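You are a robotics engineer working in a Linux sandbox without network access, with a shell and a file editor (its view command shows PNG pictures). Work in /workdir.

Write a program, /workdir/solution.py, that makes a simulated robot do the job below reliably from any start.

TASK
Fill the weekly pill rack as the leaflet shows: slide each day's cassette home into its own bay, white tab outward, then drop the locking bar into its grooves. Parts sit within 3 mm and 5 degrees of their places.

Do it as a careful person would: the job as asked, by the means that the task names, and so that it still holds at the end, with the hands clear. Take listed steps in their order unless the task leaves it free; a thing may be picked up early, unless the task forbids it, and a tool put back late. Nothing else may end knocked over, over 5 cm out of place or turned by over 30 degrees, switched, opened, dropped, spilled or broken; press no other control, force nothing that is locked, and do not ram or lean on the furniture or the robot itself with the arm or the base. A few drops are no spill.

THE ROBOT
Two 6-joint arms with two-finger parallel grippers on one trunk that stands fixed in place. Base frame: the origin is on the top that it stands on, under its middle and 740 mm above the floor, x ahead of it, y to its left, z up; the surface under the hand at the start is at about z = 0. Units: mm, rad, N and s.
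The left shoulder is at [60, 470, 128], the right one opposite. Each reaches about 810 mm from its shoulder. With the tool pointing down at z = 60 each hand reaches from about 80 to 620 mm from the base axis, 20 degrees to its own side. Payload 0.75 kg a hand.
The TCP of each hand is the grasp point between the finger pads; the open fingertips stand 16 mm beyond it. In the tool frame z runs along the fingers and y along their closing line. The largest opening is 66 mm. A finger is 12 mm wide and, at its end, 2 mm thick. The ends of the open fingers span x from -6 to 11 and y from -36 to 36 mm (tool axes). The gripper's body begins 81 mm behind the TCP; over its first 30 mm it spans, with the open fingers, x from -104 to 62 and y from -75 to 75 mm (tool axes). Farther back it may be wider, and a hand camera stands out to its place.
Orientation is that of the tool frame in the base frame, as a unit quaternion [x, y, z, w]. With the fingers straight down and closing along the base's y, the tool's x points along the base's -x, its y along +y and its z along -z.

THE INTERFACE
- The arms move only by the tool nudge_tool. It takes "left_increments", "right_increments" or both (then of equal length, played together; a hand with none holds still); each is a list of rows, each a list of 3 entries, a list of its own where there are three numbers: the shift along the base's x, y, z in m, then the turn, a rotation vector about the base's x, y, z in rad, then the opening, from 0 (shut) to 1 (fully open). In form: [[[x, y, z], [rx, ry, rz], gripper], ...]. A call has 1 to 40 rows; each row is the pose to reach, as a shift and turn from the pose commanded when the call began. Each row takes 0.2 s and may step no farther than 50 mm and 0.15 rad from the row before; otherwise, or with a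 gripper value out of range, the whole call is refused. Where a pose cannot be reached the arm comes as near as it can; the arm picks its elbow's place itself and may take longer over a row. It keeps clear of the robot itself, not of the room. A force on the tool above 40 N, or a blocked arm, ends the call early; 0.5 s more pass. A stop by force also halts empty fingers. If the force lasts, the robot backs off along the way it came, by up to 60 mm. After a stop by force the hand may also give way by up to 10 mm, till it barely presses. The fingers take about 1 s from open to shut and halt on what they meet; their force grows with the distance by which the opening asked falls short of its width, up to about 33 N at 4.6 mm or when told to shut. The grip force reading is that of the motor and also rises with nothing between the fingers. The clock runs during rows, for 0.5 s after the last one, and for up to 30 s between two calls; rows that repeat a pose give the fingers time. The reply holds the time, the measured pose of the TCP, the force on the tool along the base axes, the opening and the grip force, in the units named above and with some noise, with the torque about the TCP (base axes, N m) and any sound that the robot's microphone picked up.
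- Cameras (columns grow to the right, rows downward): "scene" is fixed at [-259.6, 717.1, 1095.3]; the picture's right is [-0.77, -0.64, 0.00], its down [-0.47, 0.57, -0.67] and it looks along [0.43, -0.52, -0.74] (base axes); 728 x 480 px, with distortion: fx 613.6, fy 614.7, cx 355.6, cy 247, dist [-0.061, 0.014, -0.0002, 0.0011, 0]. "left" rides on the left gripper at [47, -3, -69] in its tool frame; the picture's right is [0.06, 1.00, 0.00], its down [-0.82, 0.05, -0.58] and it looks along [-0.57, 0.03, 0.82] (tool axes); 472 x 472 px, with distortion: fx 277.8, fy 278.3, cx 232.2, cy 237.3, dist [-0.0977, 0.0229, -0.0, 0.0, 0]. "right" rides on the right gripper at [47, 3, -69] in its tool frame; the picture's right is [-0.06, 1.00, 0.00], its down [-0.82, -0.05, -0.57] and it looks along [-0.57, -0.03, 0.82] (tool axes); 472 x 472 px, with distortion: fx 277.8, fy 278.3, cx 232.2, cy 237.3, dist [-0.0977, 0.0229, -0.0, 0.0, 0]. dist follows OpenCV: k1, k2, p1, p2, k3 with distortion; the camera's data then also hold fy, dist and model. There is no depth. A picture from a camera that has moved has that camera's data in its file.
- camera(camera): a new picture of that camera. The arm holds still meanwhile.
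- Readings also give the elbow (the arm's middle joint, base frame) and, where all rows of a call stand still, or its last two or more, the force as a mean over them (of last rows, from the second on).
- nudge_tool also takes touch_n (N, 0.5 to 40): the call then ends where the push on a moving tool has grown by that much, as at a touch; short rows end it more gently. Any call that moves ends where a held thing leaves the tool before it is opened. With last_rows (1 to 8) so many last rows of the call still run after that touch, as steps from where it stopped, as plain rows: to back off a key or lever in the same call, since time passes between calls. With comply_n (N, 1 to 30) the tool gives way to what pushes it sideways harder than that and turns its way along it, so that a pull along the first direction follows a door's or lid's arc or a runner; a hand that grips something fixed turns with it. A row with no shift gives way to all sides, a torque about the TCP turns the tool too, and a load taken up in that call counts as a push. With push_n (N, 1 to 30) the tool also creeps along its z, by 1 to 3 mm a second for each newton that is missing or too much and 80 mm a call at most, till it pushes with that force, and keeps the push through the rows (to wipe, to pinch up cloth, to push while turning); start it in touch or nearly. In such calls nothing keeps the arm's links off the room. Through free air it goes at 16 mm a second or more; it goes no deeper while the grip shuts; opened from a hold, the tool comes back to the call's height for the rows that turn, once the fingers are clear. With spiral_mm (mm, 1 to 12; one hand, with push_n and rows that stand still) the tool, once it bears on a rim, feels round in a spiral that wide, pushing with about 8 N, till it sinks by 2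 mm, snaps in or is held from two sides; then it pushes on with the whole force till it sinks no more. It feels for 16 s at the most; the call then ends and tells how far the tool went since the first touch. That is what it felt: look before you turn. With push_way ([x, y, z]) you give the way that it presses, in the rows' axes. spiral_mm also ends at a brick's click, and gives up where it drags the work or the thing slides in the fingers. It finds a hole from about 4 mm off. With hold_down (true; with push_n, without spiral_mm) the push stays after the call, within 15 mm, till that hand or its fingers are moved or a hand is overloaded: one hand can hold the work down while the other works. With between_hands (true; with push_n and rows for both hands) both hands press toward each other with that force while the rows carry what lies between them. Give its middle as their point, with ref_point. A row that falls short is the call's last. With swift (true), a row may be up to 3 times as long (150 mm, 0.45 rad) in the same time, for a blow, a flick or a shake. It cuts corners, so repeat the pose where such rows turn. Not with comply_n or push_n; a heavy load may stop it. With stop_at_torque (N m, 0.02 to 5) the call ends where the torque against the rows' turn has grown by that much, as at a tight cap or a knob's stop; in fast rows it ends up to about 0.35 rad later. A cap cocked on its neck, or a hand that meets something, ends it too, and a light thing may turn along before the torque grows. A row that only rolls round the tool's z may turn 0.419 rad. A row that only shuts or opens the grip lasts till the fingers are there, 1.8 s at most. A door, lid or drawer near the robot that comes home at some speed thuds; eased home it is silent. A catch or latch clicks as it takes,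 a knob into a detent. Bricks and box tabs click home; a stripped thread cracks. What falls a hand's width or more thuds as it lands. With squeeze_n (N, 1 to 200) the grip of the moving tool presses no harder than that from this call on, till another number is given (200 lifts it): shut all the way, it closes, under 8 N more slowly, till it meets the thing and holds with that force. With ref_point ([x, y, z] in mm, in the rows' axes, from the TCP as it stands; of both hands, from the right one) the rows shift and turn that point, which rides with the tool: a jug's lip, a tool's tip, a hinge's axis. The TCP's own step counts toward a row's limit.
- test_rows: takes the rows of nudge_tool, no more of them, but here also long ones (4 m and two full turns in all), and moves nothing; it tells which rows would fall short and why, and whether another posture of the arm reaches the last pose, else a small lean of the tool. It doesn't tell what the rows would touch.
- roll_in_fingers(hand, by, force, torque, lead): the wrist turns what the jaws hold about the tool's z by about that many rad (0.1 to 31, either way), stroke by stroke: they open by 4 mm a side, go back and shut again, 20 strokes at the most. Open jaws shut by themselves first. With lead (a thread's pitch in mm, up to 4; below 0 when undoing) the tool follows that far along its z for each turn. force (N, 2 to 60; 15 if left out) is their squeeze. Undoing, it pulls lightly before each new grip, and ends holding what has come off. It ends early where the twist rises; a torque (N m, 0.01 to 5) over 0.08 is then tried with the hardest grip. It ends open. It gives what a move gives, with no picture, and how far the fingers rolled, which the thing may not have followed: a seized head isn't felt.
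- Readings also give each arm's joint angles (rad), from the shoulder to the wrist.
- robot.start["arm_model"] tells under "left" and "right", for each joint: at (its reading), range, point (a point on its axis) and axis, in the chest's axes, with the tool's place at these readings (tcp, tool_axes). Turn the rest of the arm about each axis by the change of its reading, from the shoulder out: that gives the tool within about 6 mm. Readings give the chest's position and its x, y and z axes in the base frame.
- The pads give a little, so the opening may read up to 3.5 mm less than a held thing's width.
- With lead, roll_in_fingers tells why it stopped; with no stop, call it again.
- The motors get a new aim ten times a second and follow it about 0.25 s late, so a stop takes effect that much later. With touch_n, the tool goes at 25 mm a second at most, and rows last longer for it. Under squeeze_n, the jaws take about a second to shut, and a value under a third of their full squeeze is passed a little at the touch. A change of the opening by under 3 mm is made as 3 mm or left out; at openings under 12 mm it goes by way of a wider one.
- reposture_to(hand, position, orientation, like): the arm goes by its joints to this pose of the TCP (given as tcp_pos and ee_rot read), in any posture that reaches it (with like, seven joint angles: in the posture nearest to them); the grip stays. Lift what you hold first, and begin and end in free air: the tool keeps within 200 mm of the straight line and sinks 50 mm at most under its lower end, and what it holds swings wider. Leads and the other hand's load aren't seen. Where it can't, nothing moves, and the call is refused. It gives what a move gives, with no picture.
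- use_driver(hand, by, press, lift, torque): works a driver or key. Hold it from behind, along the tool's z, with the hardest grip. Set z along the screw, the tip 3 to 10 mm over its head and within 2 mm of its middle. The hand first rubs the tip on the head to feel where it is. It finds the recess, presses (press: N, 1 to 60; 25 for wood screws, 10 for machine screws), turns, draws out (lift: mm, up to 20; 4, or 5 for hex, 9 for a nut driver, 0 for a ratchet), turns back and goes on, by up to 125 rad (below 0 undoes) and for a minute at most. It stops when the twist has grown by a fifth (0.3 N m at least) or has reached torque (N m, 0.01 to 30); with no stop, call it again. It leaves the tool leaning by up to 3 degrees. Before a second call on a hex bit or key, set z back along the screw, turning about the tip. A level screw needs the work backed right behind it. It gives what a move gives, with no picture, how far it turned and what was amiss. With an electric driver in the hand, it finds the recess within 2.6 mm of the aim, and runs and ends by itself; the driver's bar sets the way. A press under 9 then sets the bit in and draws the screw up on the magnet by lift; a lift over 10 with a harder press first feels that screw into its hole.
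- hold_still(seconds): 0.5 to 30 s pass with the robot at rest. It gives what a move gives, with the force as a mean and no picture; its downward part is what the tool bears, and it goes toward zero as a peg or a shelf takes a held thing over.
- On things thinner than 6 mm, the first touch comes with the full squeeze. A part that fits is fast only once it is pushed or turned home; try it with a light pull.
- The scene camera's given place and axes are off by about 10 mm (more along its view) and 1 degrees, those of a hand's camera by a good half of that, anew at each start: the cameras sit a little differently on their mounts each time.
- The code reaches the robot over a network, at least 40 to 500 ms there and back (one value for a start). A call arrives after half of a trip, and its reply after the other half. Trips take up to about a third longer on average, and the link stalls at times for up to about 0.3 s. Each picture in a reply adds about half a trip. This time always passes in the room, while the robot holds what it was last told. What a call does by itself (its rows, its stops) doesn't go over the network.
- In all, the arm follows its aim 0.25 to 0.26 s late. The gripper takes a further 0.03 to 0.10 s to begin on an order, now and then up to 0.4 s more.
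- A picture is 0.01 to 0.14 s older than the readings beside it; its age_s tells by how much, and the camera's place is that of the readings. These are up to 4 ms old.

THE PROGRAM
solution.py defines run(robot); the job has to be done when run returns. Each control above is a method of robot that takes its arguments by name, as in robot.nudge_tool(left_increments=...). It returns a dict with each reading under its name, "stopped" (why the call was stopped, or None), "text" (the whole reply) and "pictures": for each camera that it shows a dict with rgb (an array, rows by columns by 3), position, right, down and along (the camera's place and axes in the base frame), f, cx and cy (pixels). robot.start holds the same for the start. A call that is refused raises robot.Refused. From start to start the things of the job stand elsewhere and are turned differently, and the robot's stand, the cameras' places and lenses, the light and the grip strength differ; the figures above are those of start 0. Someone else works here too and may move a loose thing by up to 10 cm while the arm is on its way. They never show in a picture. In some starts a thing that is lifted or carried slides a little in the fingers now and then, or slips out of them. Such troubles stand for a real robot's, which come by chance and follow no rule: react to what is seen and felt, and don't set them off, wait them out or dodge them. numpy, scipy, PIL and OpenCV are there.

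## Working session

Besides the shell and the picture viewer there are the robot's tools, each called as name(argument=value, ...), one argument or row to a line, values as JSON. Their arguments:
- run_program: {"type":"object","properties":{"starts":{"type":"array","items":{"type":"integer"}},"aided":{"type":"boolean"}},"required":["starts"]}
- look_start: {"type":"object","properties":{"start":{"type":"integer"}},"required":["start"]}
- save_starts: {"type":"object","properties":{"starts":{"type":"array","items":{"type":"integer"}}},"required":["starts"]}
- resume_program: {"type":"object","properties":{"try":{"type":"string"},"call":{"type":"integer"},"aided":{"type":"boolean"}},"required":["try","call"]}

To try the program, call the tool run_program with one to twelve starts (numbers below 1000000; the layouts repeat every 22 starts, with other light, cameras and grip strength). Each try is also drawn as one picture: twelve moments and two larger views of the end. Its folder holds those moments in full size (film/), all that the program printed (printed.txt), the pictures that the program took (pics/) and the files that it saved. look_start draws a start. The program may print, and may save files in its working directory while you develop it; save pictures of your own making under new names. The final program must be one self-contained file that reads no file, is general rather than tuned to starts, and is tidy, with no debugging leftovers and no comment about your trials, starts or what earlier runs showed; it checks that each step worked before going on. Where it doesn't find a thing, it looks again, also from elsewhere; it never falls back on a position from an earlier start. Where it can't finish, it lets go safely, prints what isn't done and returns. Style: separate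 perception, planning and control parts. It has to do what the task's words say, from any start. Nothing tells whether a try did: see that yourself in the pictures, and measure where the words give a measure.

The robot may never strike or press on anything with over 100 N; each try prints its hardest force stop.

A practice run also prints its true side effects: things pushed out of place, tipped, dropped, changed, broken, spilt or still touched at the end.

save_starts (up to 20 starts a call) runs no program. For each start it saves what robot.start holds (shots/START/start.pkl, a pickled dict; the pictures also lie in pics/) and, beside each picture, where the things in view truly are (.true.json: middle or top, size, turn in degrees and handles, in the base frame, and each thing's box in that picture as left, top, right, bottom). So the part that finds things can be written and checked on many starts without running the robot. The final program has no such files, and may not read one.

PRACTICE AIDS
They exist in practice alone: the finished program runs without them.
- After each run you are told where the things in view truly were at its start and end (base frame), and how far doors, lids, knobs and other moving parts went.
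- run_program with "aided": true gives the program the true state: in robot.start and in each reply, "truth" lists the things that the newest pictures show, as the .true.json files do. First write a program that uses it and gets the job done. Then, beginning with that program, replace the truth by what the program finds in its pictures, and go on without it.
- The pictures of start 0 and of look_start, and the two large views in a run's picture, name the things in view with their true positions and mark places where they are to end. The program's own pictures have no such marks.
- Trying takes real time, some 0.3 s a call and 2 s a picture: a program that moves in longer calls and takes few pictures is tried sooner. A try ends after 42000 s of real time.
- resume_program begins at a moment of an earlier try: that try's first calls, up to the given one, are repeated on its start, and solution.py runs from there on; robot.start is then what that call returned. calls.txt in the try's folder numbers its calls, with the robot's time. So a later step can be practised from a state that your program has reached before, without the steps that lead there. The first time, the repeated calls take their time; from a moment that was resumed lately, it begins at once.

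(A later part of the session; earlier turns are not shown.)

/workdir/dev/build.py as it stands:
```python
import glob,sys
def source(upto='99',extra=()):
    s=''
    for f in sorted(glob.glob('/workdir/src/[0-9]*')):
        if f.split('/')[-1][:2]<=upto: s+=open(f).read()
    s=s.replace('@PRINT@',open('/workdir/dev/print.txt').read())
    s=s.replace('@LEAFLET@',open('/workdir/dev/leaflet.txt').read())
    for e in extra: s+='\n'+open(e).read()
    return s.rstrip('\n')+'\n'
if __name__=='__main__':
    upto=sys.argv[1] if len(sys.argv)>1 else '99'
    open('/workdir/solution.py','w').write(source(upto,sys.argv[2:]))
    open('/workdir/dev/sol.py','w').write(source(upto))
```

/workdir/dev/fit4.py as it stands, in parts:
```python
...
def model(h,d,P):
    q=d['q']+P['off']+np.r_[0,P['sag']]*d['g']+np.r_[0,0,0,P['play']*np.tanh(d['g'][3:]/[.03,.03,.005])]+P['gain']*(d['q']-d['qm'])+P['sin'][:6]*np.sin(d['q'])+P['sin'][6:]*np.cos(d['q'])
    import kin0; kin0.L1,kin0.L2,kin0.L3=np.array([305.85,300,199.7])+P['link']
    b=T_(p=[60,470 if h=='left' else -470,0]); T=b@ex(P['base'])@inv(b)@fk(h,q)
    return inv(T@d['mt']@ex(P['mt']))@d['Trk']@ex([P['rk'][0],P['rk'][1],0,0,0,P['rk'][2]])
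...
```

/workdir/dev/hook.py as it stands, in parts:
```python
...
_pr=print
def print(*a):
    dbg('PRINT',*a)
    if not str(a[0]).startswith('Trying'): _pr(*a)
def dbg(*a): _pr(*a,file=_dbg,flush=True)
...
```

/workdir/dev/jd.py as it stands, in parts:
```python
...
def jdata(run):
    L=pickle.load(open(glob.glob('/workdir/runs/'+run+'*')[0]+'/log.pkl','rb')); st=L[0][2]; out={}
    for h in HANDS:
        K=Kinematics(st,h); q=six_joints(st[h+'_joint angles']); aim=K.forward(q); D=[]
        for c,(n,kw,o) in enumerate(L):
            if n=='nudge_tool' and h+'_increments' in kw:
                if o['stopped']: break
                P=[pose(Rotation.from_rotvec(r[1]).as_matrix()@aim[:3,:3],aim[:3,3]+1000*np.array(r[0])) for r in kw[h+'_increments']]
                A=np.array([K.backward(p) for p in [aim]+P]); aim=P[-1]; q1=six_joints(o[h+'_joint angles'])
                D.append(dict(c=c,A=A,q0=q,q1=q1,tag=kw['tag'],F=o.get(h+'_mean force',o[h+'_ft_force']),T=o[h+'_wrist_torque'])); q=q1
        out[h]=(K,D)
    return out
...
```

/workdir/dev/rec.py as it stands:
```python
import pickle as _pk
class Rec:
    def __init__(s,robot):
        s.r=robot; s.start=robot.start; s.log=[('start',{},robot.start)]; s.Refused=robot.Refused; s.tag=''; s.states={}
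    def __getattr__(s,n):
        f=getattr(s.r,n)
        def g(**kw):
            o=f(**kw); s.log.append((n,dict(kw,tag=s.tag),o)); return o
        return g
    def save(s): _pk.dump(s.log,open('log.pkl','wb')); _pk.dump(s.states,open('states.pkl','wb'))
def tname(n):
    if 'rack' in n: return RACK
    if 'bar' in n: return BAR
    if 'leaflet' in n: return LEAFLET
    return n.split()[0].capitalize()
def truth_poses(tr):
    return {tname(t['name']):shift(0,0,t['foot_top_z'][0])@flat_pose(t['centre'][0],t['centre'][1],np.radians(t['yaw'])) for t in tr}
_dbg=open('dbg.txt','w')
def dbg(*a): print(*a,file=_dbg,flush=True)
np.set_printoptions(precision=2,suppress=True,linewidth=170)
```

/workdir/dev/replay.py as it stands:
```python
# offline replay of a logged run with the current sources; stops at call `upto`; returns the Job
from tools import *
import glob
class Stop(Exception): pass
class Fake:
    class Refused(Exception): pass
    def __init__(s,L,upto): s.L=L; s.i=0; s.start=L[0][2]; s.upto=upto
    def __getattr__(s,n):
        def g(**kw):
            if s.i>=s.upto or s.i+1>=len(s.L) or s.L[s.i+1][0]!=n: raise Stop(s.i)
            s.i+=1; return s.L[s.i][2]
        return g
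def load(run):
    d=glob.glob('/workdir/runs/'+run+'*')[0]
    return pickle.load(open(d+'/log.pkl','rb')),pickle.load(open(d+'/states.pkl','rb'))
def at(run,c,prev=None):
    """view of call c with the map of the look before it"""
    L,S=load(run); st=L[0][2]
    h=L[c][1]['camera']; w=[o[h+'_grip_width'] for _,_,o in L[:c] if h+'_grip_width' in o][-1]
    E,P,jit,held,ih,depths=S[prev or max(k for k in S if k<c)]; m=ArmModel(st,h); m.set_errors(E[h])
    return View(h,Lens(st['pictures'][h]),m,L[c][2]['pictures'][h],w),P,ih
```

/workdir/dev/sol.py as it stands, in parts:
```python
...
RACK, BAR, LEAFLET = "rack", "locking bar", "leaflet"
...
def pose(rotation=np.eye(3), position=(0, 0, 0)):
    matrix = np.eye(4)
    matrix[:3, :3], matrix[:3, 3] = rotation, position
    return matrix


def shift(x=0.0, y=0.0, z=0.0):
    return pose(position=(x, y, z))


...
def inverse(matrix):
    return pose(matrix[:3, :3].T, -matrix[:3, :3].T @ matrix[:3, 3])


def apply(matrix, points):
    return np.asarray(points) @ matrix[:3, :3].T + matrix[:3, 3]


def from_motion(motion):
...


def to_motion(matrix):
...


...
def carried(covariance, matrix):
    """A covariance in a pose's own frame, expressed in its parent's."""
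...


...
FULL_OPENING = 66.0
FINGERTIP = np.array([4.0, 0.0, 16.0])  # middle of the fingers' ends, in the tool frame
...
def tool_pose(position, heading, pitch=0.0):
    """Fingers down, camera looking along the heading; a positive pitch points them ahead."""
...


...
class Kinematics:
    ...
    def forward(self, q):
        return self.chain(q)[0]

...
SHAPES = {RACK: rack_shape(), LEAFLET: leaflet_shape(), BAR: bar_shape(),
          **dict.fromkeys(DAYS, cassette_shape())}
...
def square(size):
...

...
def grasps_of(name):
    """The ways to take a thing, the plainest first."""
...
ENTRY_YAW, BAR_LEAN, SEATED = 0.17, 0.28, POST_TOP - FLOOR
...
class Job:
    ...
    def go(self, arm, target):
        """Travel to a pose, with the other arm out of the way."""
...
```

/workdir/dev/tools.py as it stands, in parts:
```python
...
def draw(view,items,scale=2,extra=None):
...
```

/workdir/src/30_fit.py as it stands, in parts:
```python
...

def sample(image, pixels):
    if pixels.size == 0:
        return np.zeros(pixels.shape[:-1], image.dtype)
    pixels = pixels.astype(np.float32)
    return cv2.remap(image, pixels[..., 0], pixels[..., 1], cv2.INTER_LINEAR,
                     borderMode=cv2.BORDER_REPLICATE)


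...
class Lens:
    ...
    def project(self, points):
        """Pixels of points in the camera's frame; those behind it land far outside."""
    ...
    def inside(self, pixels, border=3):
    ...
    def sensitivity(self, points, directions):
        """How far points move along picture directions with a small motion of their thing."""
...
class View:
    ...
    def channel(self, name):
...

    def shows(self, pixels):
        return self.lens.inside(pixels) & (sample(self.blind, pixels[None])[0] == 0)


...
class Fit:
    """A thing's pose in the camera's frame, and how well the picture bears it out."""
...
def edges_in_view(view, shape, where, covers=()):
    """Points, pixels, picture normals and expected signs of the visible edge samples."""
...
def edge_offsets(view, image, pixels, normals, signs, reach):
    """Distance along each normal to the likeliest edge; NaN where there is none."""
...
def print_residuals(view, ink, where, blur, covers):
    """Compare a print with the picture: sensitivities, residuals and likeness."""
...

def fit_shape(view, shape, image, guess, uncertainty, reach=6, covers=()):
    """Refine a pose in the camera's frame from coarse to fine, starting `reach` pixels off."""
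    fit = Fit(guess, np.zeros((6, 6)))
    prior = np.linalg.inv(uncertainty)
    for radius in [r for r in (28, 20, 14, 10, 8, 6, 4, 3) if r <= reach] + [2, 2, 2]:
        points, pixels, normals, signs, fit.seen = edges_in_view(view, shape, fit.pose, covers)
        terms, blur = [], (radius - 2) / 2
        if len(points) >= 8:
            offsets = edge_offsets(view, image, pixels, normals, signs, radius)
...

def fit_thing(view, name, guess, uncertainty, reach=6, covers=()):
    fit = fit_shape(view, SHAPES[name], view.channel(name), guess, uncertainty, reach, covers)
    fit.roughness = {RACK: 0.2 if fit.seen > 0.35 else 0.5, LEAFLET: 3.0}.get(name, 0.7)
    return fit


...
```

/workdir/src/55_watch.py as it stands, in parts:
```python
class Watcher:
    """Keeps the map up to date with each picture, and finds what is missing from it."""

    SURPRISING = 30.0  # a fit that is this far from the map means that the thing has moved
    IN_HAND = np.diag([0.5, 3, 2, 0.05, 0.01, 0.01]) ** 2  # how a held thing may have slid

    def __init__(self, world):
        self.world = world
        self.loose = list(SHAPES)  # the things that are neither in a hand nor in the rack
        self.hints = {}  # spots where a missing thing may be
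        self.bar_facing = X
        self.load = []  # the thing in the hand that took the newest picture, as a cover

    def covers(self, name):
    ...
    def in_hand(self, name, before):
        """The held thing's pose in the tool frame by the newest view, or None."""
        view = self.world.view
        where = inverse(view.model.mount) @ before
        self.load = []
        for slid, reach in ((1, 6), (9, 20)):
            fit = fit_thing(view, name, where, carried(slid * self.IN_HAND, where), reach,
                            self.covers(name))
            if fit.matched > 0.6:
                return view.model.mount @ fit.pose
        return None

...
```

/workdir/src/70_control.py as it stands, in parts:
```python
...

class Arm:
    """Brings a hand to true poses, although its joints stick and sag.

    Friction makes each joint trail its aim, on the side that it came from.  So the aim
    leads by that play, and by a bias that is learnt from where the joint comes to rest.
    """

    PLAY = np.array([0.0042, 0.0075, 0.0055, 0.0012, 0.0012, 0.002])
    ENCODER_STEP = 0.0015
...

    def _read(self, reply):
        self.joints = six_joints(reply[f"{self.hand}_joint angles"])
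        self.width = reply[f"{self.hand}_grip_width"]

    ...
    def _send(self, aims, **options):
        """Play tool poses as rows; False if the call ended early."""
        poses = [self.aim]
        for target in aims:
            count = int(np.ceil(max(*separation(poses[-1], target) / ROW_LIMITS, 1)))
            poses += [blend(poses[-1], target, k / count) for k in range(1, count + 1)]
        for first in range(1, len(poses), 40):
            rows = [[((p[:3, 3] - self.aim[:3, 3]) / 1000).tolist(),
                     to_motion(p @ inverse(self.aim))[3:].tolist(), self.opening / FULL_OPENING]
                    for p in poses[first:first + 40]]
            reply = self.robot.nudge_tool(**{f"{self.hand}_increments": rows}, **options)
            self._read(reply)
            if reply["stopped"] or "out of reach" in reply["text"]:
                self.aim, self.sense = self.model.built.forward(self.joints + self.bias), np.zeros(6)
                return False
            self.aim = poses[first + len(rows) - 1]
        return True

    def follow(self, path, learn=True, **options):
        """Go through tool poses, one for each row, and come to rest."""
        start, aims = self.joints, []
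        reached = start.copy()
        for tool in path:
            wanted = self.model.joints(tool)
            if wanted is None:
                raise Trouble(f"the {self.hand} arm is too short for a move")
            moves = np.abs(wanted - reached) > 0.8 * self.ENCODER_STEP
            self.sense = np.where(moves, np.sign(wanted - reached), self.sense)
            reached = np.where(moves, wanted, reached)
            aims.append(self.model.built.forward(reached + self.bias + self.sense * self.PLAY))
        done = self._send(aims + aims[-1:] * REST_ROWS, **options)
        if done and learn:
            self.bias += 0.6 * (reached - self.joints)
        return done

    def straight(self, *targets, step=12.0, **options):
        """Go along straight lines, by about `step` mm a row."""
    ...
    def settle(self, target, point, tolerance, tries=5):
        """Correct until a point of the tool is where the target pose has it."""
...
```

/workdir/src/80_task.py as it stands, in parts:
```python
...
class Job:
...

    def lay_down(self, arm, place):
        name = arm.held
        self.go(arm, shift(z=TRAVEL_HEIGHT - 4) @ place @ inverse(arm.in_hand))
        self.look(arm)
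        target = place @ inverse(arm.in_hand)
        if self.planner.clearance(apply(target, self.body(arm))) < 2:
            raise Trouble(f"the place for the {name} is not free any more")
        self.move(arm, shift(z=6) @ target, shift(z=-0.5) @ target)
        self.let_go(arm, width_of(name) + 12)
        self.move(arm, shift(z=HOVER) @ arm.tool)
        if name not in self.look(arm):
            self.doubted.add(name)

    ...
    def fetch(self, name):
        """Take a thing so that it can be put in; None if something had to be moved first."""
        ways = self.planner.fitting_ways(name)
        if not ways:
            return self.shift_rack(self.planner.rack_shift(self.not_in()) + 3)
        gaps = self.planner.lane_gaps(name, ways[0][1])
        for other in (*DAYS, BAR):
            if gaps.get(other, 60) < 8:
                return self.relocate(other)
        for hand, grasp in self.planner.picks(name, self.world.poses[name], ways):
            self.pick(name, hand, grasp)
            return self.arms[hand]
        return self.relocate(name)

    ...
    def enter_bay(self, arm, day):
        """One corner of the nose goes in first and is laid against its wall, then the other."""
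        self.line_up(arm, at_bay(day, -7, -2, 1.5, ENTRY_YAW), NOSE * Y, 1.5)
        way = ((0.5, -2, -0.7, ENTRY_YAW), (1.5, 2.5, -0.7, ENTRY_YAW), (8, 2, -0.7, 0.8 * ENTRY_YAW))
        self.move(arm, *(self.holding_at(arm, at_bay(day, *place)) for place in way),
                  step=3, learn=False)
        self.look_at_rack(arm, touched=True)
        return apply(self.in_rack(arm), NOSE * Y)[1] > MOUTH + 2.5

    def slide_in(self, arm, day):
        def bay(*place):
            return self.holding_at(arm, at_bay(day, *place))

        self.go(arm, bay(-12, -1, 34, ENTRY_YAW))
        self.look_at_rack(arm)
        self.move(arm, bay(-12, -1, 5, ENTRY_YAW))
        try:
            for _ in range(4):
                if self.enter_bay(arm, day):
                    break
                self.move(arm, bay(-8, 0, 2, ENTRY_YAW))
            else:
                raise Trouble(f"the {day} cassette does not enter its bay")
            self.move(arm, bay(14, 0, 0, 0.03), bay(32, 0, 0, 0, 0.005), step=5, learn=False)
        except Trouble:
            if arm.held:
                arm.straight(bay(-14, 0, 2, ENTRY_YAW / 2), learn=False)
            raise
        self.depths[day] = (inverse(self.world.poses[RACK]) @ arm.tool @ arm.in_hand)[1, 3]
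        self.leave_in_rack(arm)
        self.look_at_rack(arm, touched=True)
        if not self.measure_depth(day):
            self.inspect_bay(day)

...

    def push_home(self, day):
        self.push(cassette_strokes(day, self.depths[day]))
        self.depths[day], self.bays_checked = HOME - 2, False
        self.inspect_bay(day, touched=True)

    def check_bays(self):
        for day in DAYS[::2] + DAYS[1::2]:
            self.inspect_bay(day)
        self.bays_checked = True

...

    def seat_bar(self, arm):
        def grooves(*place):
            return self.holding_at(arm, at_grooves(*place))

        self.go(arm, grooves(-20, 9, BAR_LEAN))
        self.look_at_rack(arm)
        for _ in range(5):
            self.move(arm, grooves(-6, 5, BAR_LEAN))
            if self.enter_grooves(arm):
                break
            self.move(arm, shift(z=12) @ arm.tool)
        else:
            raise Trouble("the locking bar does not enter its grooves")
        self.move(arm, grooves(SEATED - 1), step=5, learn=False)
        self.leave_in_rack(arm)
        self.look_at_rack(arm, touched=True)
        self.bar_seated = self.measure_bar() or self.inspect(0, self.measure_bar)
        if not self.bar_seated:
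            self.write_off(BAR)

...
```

```bash
cd /workdir && python - <<'E'
p='src/70_control.py'; s=open(p).read()
old=s[s.index("class Arm:"):s.index("    def _read")]
new='''class Friction:
    """By how much each joint's aim has to lead it: a bias, and a play toward where it goes.

    Both are learnt, by a small Kalman filter for each joint, from where it comes to rest.
    """

    PLAY = np.array([0.0044, 0.0105, 0.007, 0.0015, 0.001, 0.0035])
    SCATTER = np.array([0.0012, 0.0018, 0.0025, 0.003, 0.003, 0.0025])

    def __init__(self):
        self.bias, self.play = np.zeros(6), self.PLAY.copy()
        self.covariance = np.array([np.diag([0.02, 0.15 * play]) ** 2 for play in self.PLAY])

    def lead(self, sense):
        return self.bias + sense * self.play

    def learn(self, sense, shortfall, travel):
        self.covariance += np.diag([0.0012 + 0.01 * travel, 0.0001 + 0.001 * travel]) ** 2
        slopes = np.c_[np.ones(6), sense]
        shared = np.einsum("jab,jb->ja", self.covariance, slopes)
        gain = shared / ((shared * slopes).sum(1) + self.SCATTER**2)[:, None]
        self.bias += gain[:, 0] * shortfall
        self.play = np.clip(self.play + gain[:, 1] * shortfall, 0.5 * self.PLAY, 1.6 * self.PLAY)
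        self.covariance -= gain[:, :, None] * shared[:, None]


class Arm:
    """Brings a hand to true poses, although its joints stick and sag."""

    ENCODER_STEP = 0.0015

    def __init__(self, robot, hand, model):
        self.robot, self.hand, self.model = robot, hand, model
        self._read(robot.start)
        self.aim = model.built.forward(self.joints)
        self.opening = FULL_OPENING
        self.friction, self.sense = Friction(), np.zeros(6)
        self.held = self.in_hand = self.taken_from = None

'''
s=s.replace(old,new)
s=s.replace("self.aim, self.sense = self.model.built.forward(self.joints + self.bias), np.zeros(6)","self.sense = np.zeros(6)\n                self.aim = self.model.built.forward(self.joints + self.friction.bias)")
s=s.replace("reached + self.bias + self.sense * self.PLAY","reached + self.friction.lead(self.sense)")
s=s.replace("self.bias += 0.6 * (reached - self.joints)","self.friction.learn(self.sense, reached - self.joints, np.linalg.norm(reached - start))")
open(p,'w').write(s)
E
cat > dev/e7.py <<'E'
class Old(Friction):
    def __init__(s): s.bias=np.zeros(6); s.play=np.array([0.0042, 0.0075, 0.0055, 0.0012, 0.0012, 0.002])
    def learn(s,sense,sh,t): s.bias+=.6*sh
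def run(robot):
    job=Job(robot)
    for name,F in (('old',Old),('kf',Friction)):
        rng=np.random.default_rng(1); first=[];fin=[];n=[];st=[]
        for hand,sg in (('right',-1),('left',1)):
            arm=job.arms[hand]; b=arm.friction.bias.copy(); arm.friction=F(); arm.friction.bias=b
            for k in range(7):
                T=tool_pose((rng.uniform(230,330),sg*rng.uniform(20,300),130),rng.uniform(-.5,.5),rng.uniform(0,.3))
                job.go(arm,shift(z=30)@T); arm.straight(T); e=lambda T:apply(arm.tool,FINGERTIP)-apply(T,FINGERTIP)
                first.append(e(T)); c=len(robot.log); arm.settle(T,FINGERTIP,1.0,4); n.append(len(robot.log)-c); fin.append(e(T))
                for i in range(2):
                    T=shift(*rng.normal(size=2)*10,-2)@T; arm.straight(T,step=3,learn=False); st.append(e(T))
            if name=='kf': dbg(hand,arm.friction.play*1e3)
        r=lambda a:np.sqrt(np.mean(np.square(a),0)).round(1)
        _pr(name,'first',r(first),'final',r(fin),np.mean(n).round(1),'stroke',r(st))
E
python dev/build.py 99 dev/rec.py dev/e7.py dev/hook.py
```

```text
(no output)
```

run_program(
  starts=[0,2,7],
)

```text
start 0: the program ran to its end; ended at 305 s after 170 calls; force stops 0; side effects: none; picture: runs/014_start0/film.png
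truly, at the start (base frame, mm): weekly pill rack middle [395.0, 11.0, 16.0], turned -79.0 degrees; monday pill cassette middle [152.0, -77.0, 11.0], turned -69.0 degrees; tuesday pill cassette middle [524.0, 323.0, 11.0], turned -130.0 degrees; wednesday pill cassette middle [337.0, -342.0, 11.0], turned -101.0 degrees; thursday pill cassette middle [197.0, 175.0, 11.0], turned 79.0 degrees; friday pill cassette middle [86.0, -248.0, 11.0], turned 175.0 degrees; saturday pill cassette middle [148.0, 14.0, 11.0], turned -88.0 degrees; sunday pill cassette middle [423.0, -221.0, 11.0], turned -74.0 degrees; locking bar middle [420.0, 305.0, 22.0], turned -90.0 degrees; leaflet middle [614.0, 0.0, 133.0], turned -90.0 degrees
truly, at the end (base frame, mm): weekly pill rack middle [395.0, 11.0, 16.0], turned -79.0 degrees; monday pill cassette middle [152.0, -77.0, 11.0], turned -69.0 degrees; tuesday pill cassette middle [524.0, 323.0, 11.0], turned -130.0 degrees; wednesday pill cassette middle [337.0, -342.0, 11.0], turned -101.0 degrees; thursday pill cassette middle [197.0, 175.0, 11.0], turned 79.0 degrees; friday pill cassette middle [86.0, -248.0, 11.0], turned 175.0 degrees; saturday pill cassette middle [148.0, 14.0, 11.0], turned -88.0 degrees; sunday pill cassette middle [423.0, -221.0, 11.0], turned -74.0 degrees; locking bar middle [420.0, 305.0, 22.0], turned -90.0 degrees; leaflet middle [614.0, 0.0, 133.0], turned -90.0 degrees
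old first [0.8 1.5 1.5] final [0.5 0.5 0.6] 2.4 stroke [0.9 0.9 1.7]
kf first [0.9 1.3 1.3] final [0.5 0.5 0.5] 1.5 stroke [0.7 0.7 1.3]

start 2: the program ran to its end; ended at 375 s after 179 calls; force stops 0; side effects: none; picture: runs/014_start2/film.png
truly, at the start (base frame, mm): weekly pill rack middle [405.0, -122.0, 16.0], turned -98.0 degrees; monday pill cassette middle [161.0, -181.0, 11.0], turned -56.0 degrees; tuesday pill cassette middle [452.0, 117.0, 11.0], turned 5.0 degrees; wednesday pill cassette middle [249.0, -94.0, 11.0], turned 86.0 degrees; thursday pill cassette middle [184.0, -2.0, 11.0], turned 65.0 degrees; friday pill cassette middle [310.0, -474.0, 11.0], turned 9.0 degrees; saturday pill cassette middle [327.0, 206.0, 11.0], turned -176.0 degrees; sunday pill cassette middle [246.0, -343.0, 11.0], turned 21.0 degrees; locking bar middle [402.0, 183.0, 22.0], turned -92.0 degrees; leaflet middle [608.0, -41.0, 133.0], turned -90.0 degrees
truly, at the end (base frame, mm): weekly pill rack middle [405.0, -122.0, 16.0], turned -98.0 degrees; monday pill cassette middle [161.0, -181.0, 11.0], turned -56.0 degrees; tuesday pill cassette middle [452.0, 117.0, 11.0], turned 5.0 degrees; wednesday pill cassette middle [249.0, -94.0, 11.0], turned 86.0 degrees; thursday pill cassette middle [184.0, -2.0, 11.0], turned 65.0 degrees; friday pill cassette middle [310.0, -474.0, 11.0], turned 9.0 degrees; saturday pill cassette middle [327.0, 206.0, 11.0], turned -176.0 degrees; sunday pill cassette middle [246.0, -343.0, 11.0], turned 21.0 degrees; locking bar middle [402.0, 183.0, 22.0], turned -92.0 degrees; leaflet middle [608.0, -41.0, 133.0], turned -90.0 degrees
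old first [0.7 1.1 1.9] final [0.4 0.4 0.7] 2.0 stroke [0.9 1.1 1.8]
kf first [0.9 1.1 1.3] final [0.5 0.6 0.6] 2.5 stroke [0.8 0.7 1.1]

start 7: the program ran to its end; ended at 300 s after 171 calls; force stops 0; side effects: none; picture: runs/014_start7/film.png
truly, at the start (base frame, mm): weekly pill rack middle [409.0, -102.0, 16.0], turned -98.0 degrees; monday pill cassette middle [463.0, -385.0, 11.0], turned 168.0 degrees; tuesday pill cassette middle [324.0, 232.0, 11.0], turned -38.0 degrees; wednesday pill cassette middle [225.0, -225.0, 11.0], turned 158.0 degrees; thursday pill cassette middle [142.0, -95.0, 11.0], turned 124.0 degrees; friday pill cassette middle [372.0, -331.0, 11.0], turned 155.0 degrees; saturday pill cassette middle [247.0, 44.0, 11.0], turned -119.0 degrees; sunday pill cassette middle [236.0, -510.0, 11.0], turned -116.0 degrees; locking bar middle [486.0, 208.0, 22.0], turned -81.0 degrees; leaflet middle [619.0, -158.0, 133.0], turned -92.0 degrees
truly, at the end (base frame, mm): weekly pill rack middle [409.0, -102.0, 16.0], turned -98.0 degrees; monday pill cassette middle [463.0, -385.0, 11.0], turned 168.0 degrees; tuesday pill cassette middle [324.0, 232.0, 11.0], turned -38.0 degrees; wednesday pill cassette middle [225.0, -225.0, 11.0], turned 158.0 degrees; thursday pill cassette middle [142.0, -95.0, 11.0], turned 124.0 degrees; friday pill cassette middle [372.0, -331.0, 11.0], turned 155.0 degrees; saturday pill cassette middle [247.0, 44.0, 11.0], turned -119.0 degrees; sunday pill cassette middle [236.0, -510.0, 11.0], turned -116.0 degrees; locking bar middle [486.0, 208.0, 22.0], turned -81.0 degrees
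old first [0.8 0.9 2.6] final [0.4 0.5 0.9] 2.3 stroke [1.  1.2 1.6]
kf first [0.7 0.9 0.8] final [0.6 0.6 0.9] 1.6 stroke [0.7 0.8 1.1]
```

```bash
cd /workdir && python - <<'E'
p='src/30_fit.py'; s=open(p).read()
s=s.replace('''    def shows(self, pixels):''','''    def unlike(self, points):
        """How far each pixel's colour is from the one seen at some points."""
        pixels = self.lens.project(points)
        colour = np.median(sample(self.rgb, pixels[None, self.lens.inside(pixels)])[0], axis=0)
        return np.minimum(np.linalg.norm(self.rgb - colour, axis=2), 0.4 * self.level)

    def shows(self, pixels):''')
s=s.replace('''    fit = fit_shape(view, SHAPES[name], view.channel(name), guess, uncertainty, reach, covers)
''','''    image = view.channel(name)
    if name == BAR and np.linalg.norm(guess[:3, 3]) < 230:
        image = view.unlike(apply(guess, np.linspace((-90, 0, 6), (90, 0, 6), 40)))
    fit = fit_shape(view, SHAPES[name], image, guess, uncertainty, reach, covers)
''')
open(p,'w').write(s)
E
python dev/build.py 99 dev/rec.py dev/hook.py; cd dev; cat > t12.py <<'E'
from replay import *
run=sys.argv[1]; L,S=load(run); ims=[]
np.set_printoptions(formatter={'float':lambda x:'%5.1f'%x})
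cs=[c for c in S if S[c][3]==BAR][:int(sys.argv[2])]
for c in cs:
    v,P,ih=at(run,c,c); w=inverse(v.model.mount)@ih; out=[]
    for off in (np.zeros(6),[0,1.5,-1.5,.03,0,0]):
        g=w@from_motion(np.array(off,float))
        f=fit_thing(v,BAR,g,carried(np.diag([0.5, 3, 2, 0.05, 0.01, 0.01]) ** 2,g),6)
        out.append('%.2f %s'%(f.matched,to_motion(inverse(w)@f.pose)*[1,1,1,1e3,1e3,1e3]))
    print(c,L[c][1]['tag'][:4],*out,(to_motion(v.model.mount@f.pose@shift(0,0,36))[:3]))
    if c in (351,425,353): ims.append(draw(v,[(SHAPES[BAR],f.pose)],3)[480:820])
cv2.imwrite('/workdir/v/a.png',np.vstack([i[::-1,::-1] for i in ims]))
E
python t12.py 013 18
```

```text
351 seat 0.81 [  0.4   1.9  -4.5  -8.1  -0.2   0.4] 0.83 [  0.4   1.9  -4.6  -8.8   0.5   0.5] [  1.7  -0.4  10.4]
353 lay_ 0.80 [  0.1  -0.3   0.1  -4.0  -3.0  -1.7] 0.79 [  0.1  -0.2  -0.3  -5.9  -2.7  -1.6] [  2.9   0.0   7.9]
368 seat 0.85 [  0.2   0.4  -4.4 -18.9   3.6   2.8] 0.85 [  0.3   0.6  -4.8 -20.9   3.9   3.0] [  1.1  -0.4  11.0]
370 lay_ 0.81 [  0.1  -0.3   0.1  -2.7  -3.5  -1.8] 0.80 [  0.1  -0.2  -0.1  -3.4  -3.2  -1.7] [  2.9   0.1   7.5]
384 seat 0.74 [ -0.1   1.0  -1.2 -11.7   0.4  -0.8] 0.75 [  0.2   1.9  -3.2 -18.2   2.5   0.3] [  1.4  -0.3   9.8]
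386 lay_ 0.81 [  0.1  -0.2  -0.1  -4.7  -3.7  -2.1] 0.81 [  0.1  -0.1  -0.4  -5.6  -3.4  -2.0] [  2.5   0.1   7.4]
402 seat 0.81 [  0.3   1.3  -3.9  -9.4   3.4  -3.3] 0.84 [  0.4   1.5  -4.8 -16.0   5.5  -3.1] [  1.8  -0.6  12.1]
404 lay_ 0.83 [  0.1  -0.1  -0.4  -7.2  -3.3  -1.8] 0.83 [  0.1  -0.1  -0.6  -7.7  -3.1  -1.6] [  3.7   0.1  11.4]
418 seat 0.85 [  0.5   0.7  -2.3  -9.9   3.6   2.4] 0.85 [  0.5   0.8  -2.5 -10.0   4.1   2.9] [  1.5  -0.7  11.6]
425 seat 0.68 [  0.6   1.2  -2.4   0.7   1.2   2.4] 0.70 [  0.7   1.4  -2.8  -2.2   2.4   2.3] [  1.2  -0.8  12.0]
427 lay_ 0.82 [  0.2  -0.3   0.1  -2.5  -2.4  -1.6] 0.79 [  0.2  -0.2  -0.2  -4.3  -1.5  -1.3] [  3.3  -0.0   8.1]
442 seat 0.86 [ -0.1   0.6  -1.9  -7.4   1.3   1.0] 0.85 [ -0.0   1.0  -2.7 -11.5   3.2   1.3] [ -0.2  -1.2  14.5]
449 seat 0.76 [  0.0   1.0  -2.0  -0.7  -1.5   0.6] 0.80 [  0.1   1.6  -3.5  -7.9   2.7   1.8] [ -0.6  -1.3  15.3]
451 lay_ 0.80 [  0.2  -1.1   2.4   9.7  -3.3  -1.6] 0.78 [  0.2  -0.9   1.9   7.6  -3.4  -1.8] [  2.0  -0.9  10.2]
465 seat 0.85 [  0.4   0.6  -4.0 -18.3   1.8  -1.4] 0.85 [  0.4   0.8  -4.4 -20.7   2.3  -1.1] [  2.3  -0.5  10.7]
467 lay_ 0.78 [  0.1  -0.4   0.3  -3.4  -4.9  -2.1] 0.78 [  0.1  -0.3   0.1  -4.1  -4.9  -2.1] [  4.3   0.2   7.6]
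482 seat 0.81 [ -0.1   0.6  -1.6  -5.6   1.4   0.6] 0.81 [ -0.0   0.8  -2.3  -9.5   2.5   0.4] [  0.1  -0.8  11.9]
489 seat 0.73 [  0.1   0.9  -1.8   0.7  -0.4  -0.4] 0.75 [  0.1   1.1  -2.2  -2.0  -0.1  -0.1] [  0.1  -0.9  11.9]
```

View /workdir/v/a.png

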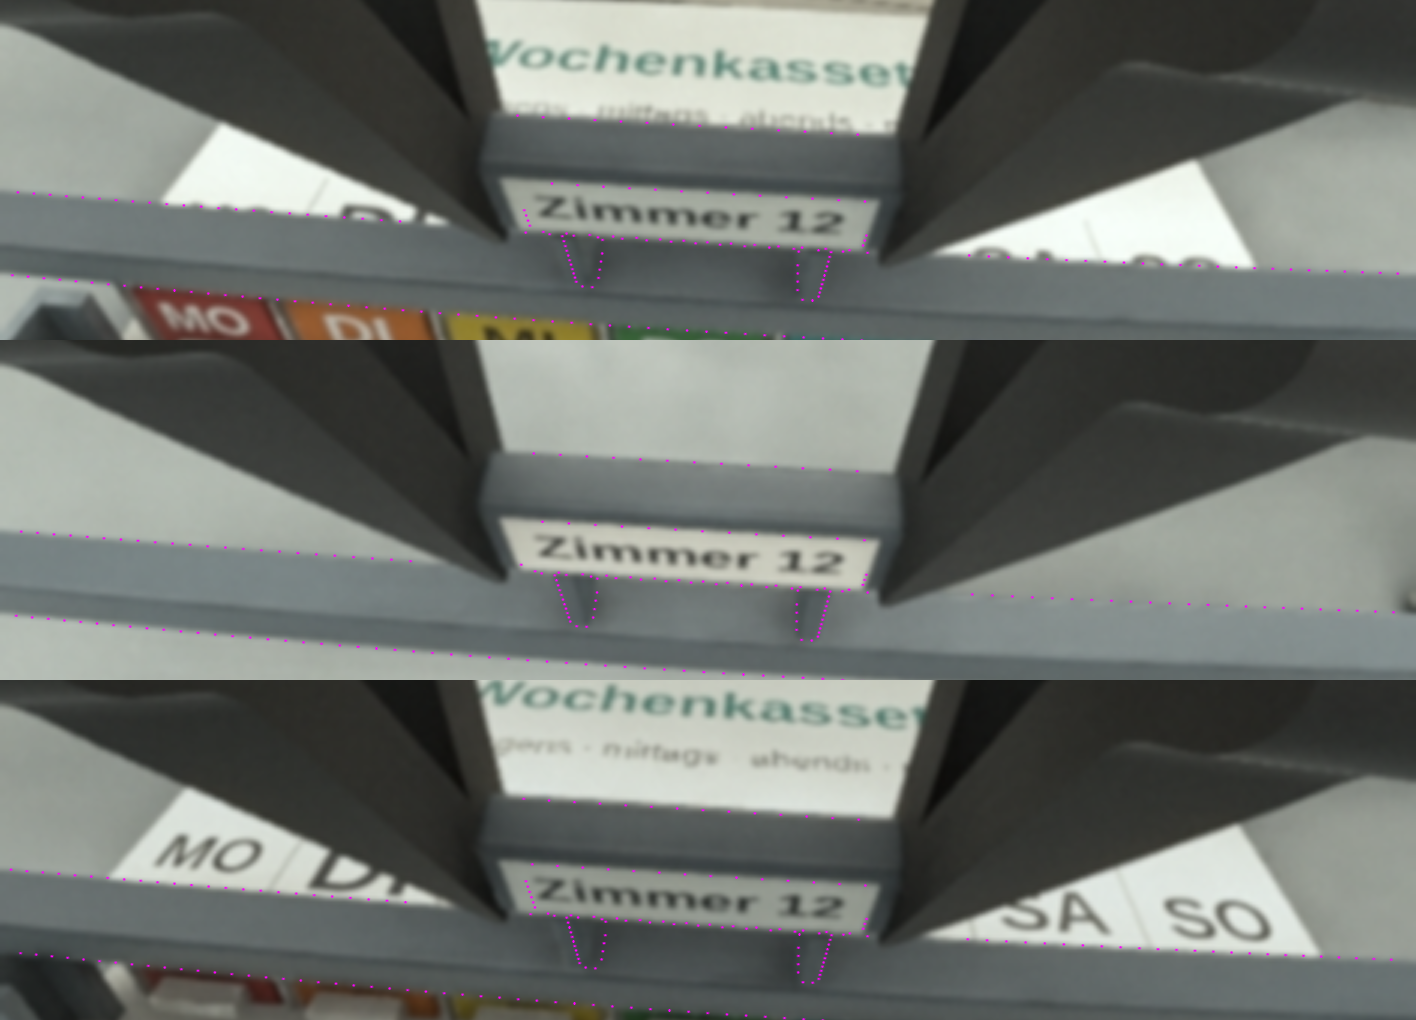

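```bash
cd /workdir && python - <<'E'
p='src/30_fit.py'; s=open(p).read()
s=s.replace("return np.minimum(np.linalg.norm(self.rgb - colour, axis=2), 0.4 * self.level)","return np.linalg.norm(self.rgb - colour, axis=2) / np.float32(np.sqrt(3))")
old=s[s.index("def fit_shape"):s.index("def fit_thing")]
new='''def robust_step(terms, prior, drift):
    """The motion that best explains some residuals, and the information that they hold.

    A seventh unknown takes up the glare that shifts all edges toward their darker side.
    """
    step = np.zeros(7)
    for _ in range(3):
        information, pull = np.diag([0] * 6 + [1 / GLARE**2]), np.r_[prior @ drift, 0]
        for slopes, misses, weight, scale in terms:
            weights = weight / (1 + ((misses + slopes @ step) / scale) ** 2)
            information += slopes.T @ (slopes * weights[:, None])
            pull += slopes.T @ (weights * misses)
        step = -np.linalg.solve(information + np.pad(prior, (0, 1)), pull)
    shared = information[6, :6]
    return step[:6], information[:6, :6] - np.outer(shared, shared) / information[6, 6]


def fit_shape(view, shape, image, guess, uncertainty, reach=6, covers=()):
    """Refine a pose in the camera's frame from coarse to fine, starting `reach` pixels off."""
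    fit = Fit(guess, np.zeros((6, 6)))
    prior = np.linalg.inv(uncertainty)
    for radius in [r for r in (28, 20, 14, 10, 8, 6, 4, 3) if r <= reach] + [2, 2, 2]:
        points, pixels, normals, signs, fit.seen = edges_in_view(view, shape, fit.pose, covers)
        terms, blur = [], (radius - 2) / 2
        if len(points) >= 8:
            offsets = edge_offsets(view, image, pixels, normals, signs, radius)
            found = ~np.isnan(offsets)
            fit.matched = np.sum(np.abs(offsets[found]) < 1.3) / len(offsets)
            slopes = np.c_[view.lens.sensitivity(points, normals), signs]
            terms.append((slopes[found], -offsets[found], 1.0, max(0.4, radius / 5)))
        printed = shape.printed and print_residuals(view, shape.pattern, fit.pose, blur, covers)
        fit.likeness = printed[2] if printed else 0.0
        if printed:
            terms.append((np.pad(printed[0], ((0, 0), (0, 1))), printed[1], 12 * (1 + blur) ** 2, 0.15))
        if not terms:
            return Fit(guess, np.zeros((6, 6)))
        step, fit.information = robust_step(terms, prior, to_motion(fit.pose @ inverse(guess)))
        fit.pose = from_motion(step) @ fit.pose
    return fit


'''
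s=s.replace(old,new)
s=s.replace('''

def sample(image, pixels):''','''
GLARE = 0.3  # pixels


def sample(image, pixels):''',1)
open(p,'w').write(s)
p='src/55_watch.py'; s=open(p).read()
s=s.replace("IN_HAND = np.diag([0.5, 3, 2, 0.05, 0.01, 0.01]) ** 2  # how a held thing may have slid","IN_HAND = np.diag([0.4, 0.2, 0.5, 0.004, 0.02, 0.004]) ** 2  # how a held thing slides, in tool axes")
s=s.replace('''        for slid, reach in ((1, 6), (9, 20)):
            fit = fit_thing(view, name, where, carried(slid * self.IN_HAND, where), reach,
                            self.covers(name))
''','''        for slid, reach in ((1, 6), (100, 20)):
            leeway = carried(slid * self.IN_HAND, inverse(view.model.mount) @ shift(4, 0, 8))
            fit = fit_thing(view, name, where, leeway, reach, self.covers(name))
''')
open(p,'w').write(s)
E
python dev/build.py 99 dev/rec.py dev/hook.py; cd dev; cat > t12.py <<'E'
from replay import *
run=sys.argv[1]; L,S=load(run); ims=[]
np.set_printoptions(formatter={'float':lambda x:'%5.1f'%x})
cs=[c for c in S if S[c][3]==BAR][:int(sys.argv[2])]
g0=inverse(grasps_of(BAR)[0].held)
for c in cs:
    v,P,ih=at(run,c,c); out=[]
    for k in (1,25):
        g=inverse(v.model.mount)@g0
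        f=fit_thing(v,BAR,g,carried(k*Watcher.IN_HAND,inverse(v.model.mount)@shift(4,0,8)),6)
        out.append('%.2f %s'%(f.matched,to_motion(inverse(g)@f.pose)*[1,1,1,1e3,1e3,1e3]))
    print(c,L[c][1]['tag'][:4],*out)
    if c in (351,425,353): ims.append(draw(v,[(SHAPES[BAR],f.pose)],3)[480:820])
cv2.imwrite('/workdir/v/a.png',np.vstack([i[::-1,::-1] for i in ims]))
E
python t12.py 013 14
```

```text
351 seat 0.86 [ -0.1   0.4   0.1   7.0   0.6   0.6] 0.87 [ -0.2   0.6  -0.4   3.9   0.2   0.6]
353 lay_ 0.78 [  0.0   0.4   0.1   3.9  -0.8   0.0] 0.81 [  1.1   0.6  -0.3   2.2 -10.7  -4.1]
368 seat 0.84 [ -0.1   0.6   0.1   5.2   0.4   1.3] 0.86 [ -0.3   1.1  -1.1  -1.6   6.3   4.3]
370 lay_ 0.78 [  0.0   0.7   0.3   5.3  -1.3   1.0] 0.79 [  0.9   0.8  -0.1   3.1  -9.3  -2.3]
384 seat 0.86 [ -0.1   1.0   0.4  10.1   1.1   0.9] 0.90 [ -0.5   1.5  -0.7   5.9  14.8   7.8]
386 lay_ 0.78 [  0.0   1.2   0.5  12.8  -1.0  -0.1] 0.79 [  0.2   1.6  -0.6   7.4 -10.4  -4.0]
402 seat 0.87 [ -0.2  -0.2  -0.5   7.0   2.0  -3.7] 0.86 [ -0.3   0.2  -1.4   2.3   0.7  -5.0]
404 lay_ 0.62 [ -0.1  -1.7  -0.6 -28.7   0.3   0.0] 0.62 [ -0.2  -0.9  -2.7 -38.3  -3.3  -1.8]
418 seat 0.90 [ -0.2  -0.1  -0.0   2.9   2.5  -4.0] 0.89 [ -0.4  -0.1   0.1   3.9   1.1  -5.1]
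425 seat 0.92 [ -0.2  -0.0  -0.1   3.1   2.6  -4.0] 0.92 [ -0.4  -0.1   0.1   4.3   0.3  -5.3]
427 lay_ 0.80 [ -0.1  -0.0  -0.2   0.2   1.0  -4.7] 0.81 [  1.2   0.2  -0.7  -2.9  -8.9  -9.0]
442 seat 0.89 [ -0.0   0.0   0.0   4.0   1.5  -3.7] 0.88 [ -0.0  -0.2   0.5   7.0  -1.4  -5.1]
449 seat 0.80 [ -0.1   0.2  -0.1   5.8   1.5  -3.4] 0.82 [ -0.2   0.5  -0.9   2.4   0.2  -4.2]
451 lay_ 0.79 [ -0.0   0.2  -0.1   4.0   0.5  -3.8] 0.81 [  1.1   0.7  -1.4  -2.5 -13.3  -9.7]
```

```bash
cd /workdir && python - <<'E'
p='src/80_task.py'; s=open(p).read()
s=s.replace("way = ((0.5, -2, -0.7, ENTRY_YAW), (1.5, 2.5, -0.7, ENTRY_YAW), (8, 2, -0.7, 0.8 * ENTRY_YAW))","way = ((-4, -2, -1.5, ENTRY_YAW), (0.5, -2, -1.5, ENTRY_YAW), (1.5, 2.5, -1.5, ENTRY_YAW),\n               (8, 2, -1.2, 0.8 * ENTRY_YAW))")
open(p,'w').write(s)
E
echo "MOST_TROUBLES=8" >> dev/hook.py; python dev/build.py 99 dev/rec.py dev/hook.py
cat > dev/sum.py <<'E'
# summary of runs: python dev/sum.py RUN [v]
import sys,glob,re,pickle
for d in sorted(glob.glob('/workdir/runs/'+sys.argv[1]+'*'),key=lambda d:(d.split('/')[-1][:3],int(d.split('start')[1]))):
    try: T=open(d+'/dbg.txt').read().split('\n')
    except OSError: continue
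    seq=''; n=0
    for l in T:
        if l.startswith('> '):
            w=l.split(); k=w[1]
            seq+={'pick':' '+w[2][:2]+('' if k!='pick' else w[-3][0]),'lay_down':'L','slide_in':'S','push_home':'P','seat_bar':'B','shift_rack':' SHIFT','check_bays':' C'}.get(k,' '+k)
        if 'slid' in l and ('nose' in l or 'bar [' in l): seq+='.'
        if l.startswith('PRINT Trying'): seq+='!'
    print(d.split('/')[-1],seq)
    for l in T:
        if l.startswith('!!') or l.startswith('PRINT Gave'): print('    ',l[3:].replace('Trouble ',''))
E
```

```text
(no output)
```

run_program(
  starts=[0,2,3],
  aided=true,
)

```text
start 0: the program ran to its end; ended at 1381 s after 699 calls; force stops 0; side effects: none; picture: runs/015_start0/film.png
truly, at the start (base frame, mm): weekly pill rack middle [395.0, 11.0, 16.0], turned -79.0 degrees; monday pill cassette middle [152.0, -77.0, 11.0], turned -69.0 degrees; tuesday pill cassette middle [524.0, 323.0, 11.0], turned -130.0 degrees; wednesday pill cassette middle [337.0, -342.0, 11.0], turned -101.0 degrees; thursday pill cassette middle [197.0, 175.0, 11.0], turned 79.0 degrees; friday pill cassette middle [86.0, -248.0, 11.0], turned 175.0 degrees; saturday pill cassette middle [148.0, 14.0, 11.0], turned -88.0 degrees; sunday pill cassette middle [423.0, -221.0, 11.0], turned -74.0 degrees; locking bar middle [420.0, 305.0, 22.0], turned -90.0 degrees; leaflet middle [614.0, 0.0, 133.0], turned -90.0 degrees
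truly, at the end (base frame, mm): weekly pill rack middle [410.0, 134.0, 16.0], turned -108.0 degrees; monday pill cassette middle [446.0, 223.0, 17.0], turned -108.0 degrees; tuesday pill cassette middle [436.0, 192.0, 17.0], turned -108.0 degrees; wednesday pill cassette middle [426.0, 162.0, 17.0], turned -108.0 degrees; thursday pill cassette middle [417.0, 131.0, 17.0], turned -108.0 degrees; friday pill cassette middle [407.0, 101.0, 17.0], turned -108.0 degrees; saturday pill cassette middle [397.0, 70.0, 17.0], turned -108.0 degrees; sunday pill cassette middle [387.0, 40.0, 17.0], turned -108.0 degrees; locking bar middle [435.0, 378.0, 22.0], turned -83.0 degrees
Not done: locking bar.

start 2: the program ran to its end; ended at 1103 s after 469 calls; force stops 0; side effects: none; picture: runs/015_start2/film.png
truly, at the start (base frame, mm): weekly pill rack middle [405.0, -122.0, 16.0], turned -98.0 degrees; monday pill cassette middle [161.0, -181.0, 11.0], turned -56.0 degrees; tuesday pill cassette middle [452.0, 117.0, 11.0], turned 5.0 degrees; wednesday pill cassette middle [249.0, -94.0, 11.0], turned 86.0 degrees; thursday pill cassette middle [184.0, -2.0, 11.0], turned 65.0 degrees; friday pill cassette middle [310.0, -474.0, 11.0], turned 9.0 degrees; saturday pill cassette middle [327.0, 206.0, 11.0], turned -176.0 degrees; sunday pill cassette middle [246.0, -343.0, 11.0], turned 21.0 degrees; locking bar middle [402.0, 183.0, 22.0], turned -92.0 degrees; leaflet middle [608.0, -41.0, 133.0], turned -90.0 degrees
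truly, at the end (base frame, mm): weekly pill rack middle [418.0, -123.0, 16.0], turned -97.0 degrees; monday pill cassette middle [437.0, -28.0, 17.0], turned -97.0 degrees; tuesday pill cassette middle [433.0, -59.0, 17.0], turned -97.0 degrees; wednesday pill cassette middle [429.0, -92.0, 17.0], turned -97.0 degrees; friday pill cassette middle [421.0, -155.0, 17.0], turned -97.0 degrees; saturday pill cassette middle [418.0, -187.0, 17.0], turned -97.0 degrees; sunday pill cassette middle [414.0, -219.0, 17.0], turned -97.0 degrees; locking bar middle [363.0, -116.0, 28.0], turned -97.0 degrees
The rack is filled and locked.

start 3: the program ran to its end; ended at 66 s after 32 calls; force stops 1, the hardest at 46 N; side effects: none; picture: runs/015_start3/film.png
truly, at the start (base frame, mm): weekly pill rack middle [338.0, -90.0, 16.0], turned -88.0 degrees; monday pill cassette middle [455.0, -75.0, 11.0], turned -4.0 degrees; tuesday pill cassette middle [271.0, 117.0, 11.0], turned 88.0 degrees; wednesday pill cassette middle [181.0, -208.0, 11.0], turned -11.0 degrees; thursday pill cassette middle [116.0, -56.0, 11.0], turned 101.0 degrees; friday pill cassette middle [271.0, -369.0, 11.0], turned -33.0 degrees; saturday pill cassette middle [562.0, 113.0, 11.0], turned -157.0 degrees; sunday pill cassette middle [430.0, -339.0, 11.0], turned 143.0 degrees; locking bar middle [356.0, 192.0, 22.0], turned -90.0 degrees; leaflet middle [623.0, -176.0, 133.0], turned -88.0 degrees
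truly, at the end (base frame, mm): weekly pill rack middle [378.0, -89.0, 16.0], turned -91.0 degrees; monday pill cassette middle [460.0, -75.0, 11.0], turned -1.0 degrees; tuesday pill cassette middle [271.0, 117.0, 11.0], turned 88.0 degrees; wednesday pill cassette middle [181.0, -208.0, 11.0], turned -11.0 degrees; thursday pill cassette middle [116.0, -56.0, 11.0], turned 101.0 degrees; friday pill cassette middle [271.0, -369.0, 11.0], turned -33.0 degrees; saturday pill cassette middle [562.0, 113.0, 11.0], turned -157.0 degrees; sunday pill cassette middle [430.0, -339.0, 11.0], turned 143.0 degrees; locking bar middle [356.0, 192.0, 22.0], turned -90.0 degrees
Not done: Monday, Tuesday, Wednesday, Thursday, Friday, Saturday, Sunday, locking bar.
```

```bash
cd /workdir; python dev/sum.py 015; for d in runs/015*; do sed -n '/seat_bar/,$p' $d/dbg.txt | head -20 | cut -c1-120; done
```

```text
015_start0  MolS! Mol! MolS...P TulS......P WerS!L WerL WelS...P ThlS...P FrrL FrlS...P SalS...P SurL! SurL SulS....P CPP C lol!!! lol!!
     the Monday slipped out of the fingers call 39
     the Monday slipped out of the fingers call 54
     the rack is not where it was call 137
     the Sunday slipped out of the fingers call 324
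     the locking bar is not where it was call 436
     the locking bar is not where it was call 616
015_start2 ! MorS......P TulS...P WerS...P ThrS....P FrrS...P SalL SarS....P SurS.....P C lolL lorB....
015_start3  Mor!!!!!!!!!
     the fingers did not close on the Monday call 28
> seat_bar right call 449
  look#451 r loc,rac slid [  0.1  -3.4   1.6 -27.7 -10.4  -0.5] bar [ -5.    1.6  30.8 258.4   4.3  -6.5]
  look#458 r loc,rac slid [-0.1  0.4 -2.5 33.7  7.4  1. ] bar [ -0.7   3.5   2.3 315.5  10.3   2.5]
  look#461 r loc,rac slid [ 0.  -0.  -0.1 -1.3  0.1  0.2] bar [ -0.1   2.6   3.8 276.6   3.3  -0.8]
  look#463 r loc,rac slid [-0.   0.1 -0.1 -1.4  0.5  0.4] bar [-0.4 -0.6 -9.1 -1.6  0.  -1.7]
  look#468 r rac
  grooves [ -0.  -55.1   5.6   3.9   0.6   2. ]
PRINT The rack is filled and locked.
```

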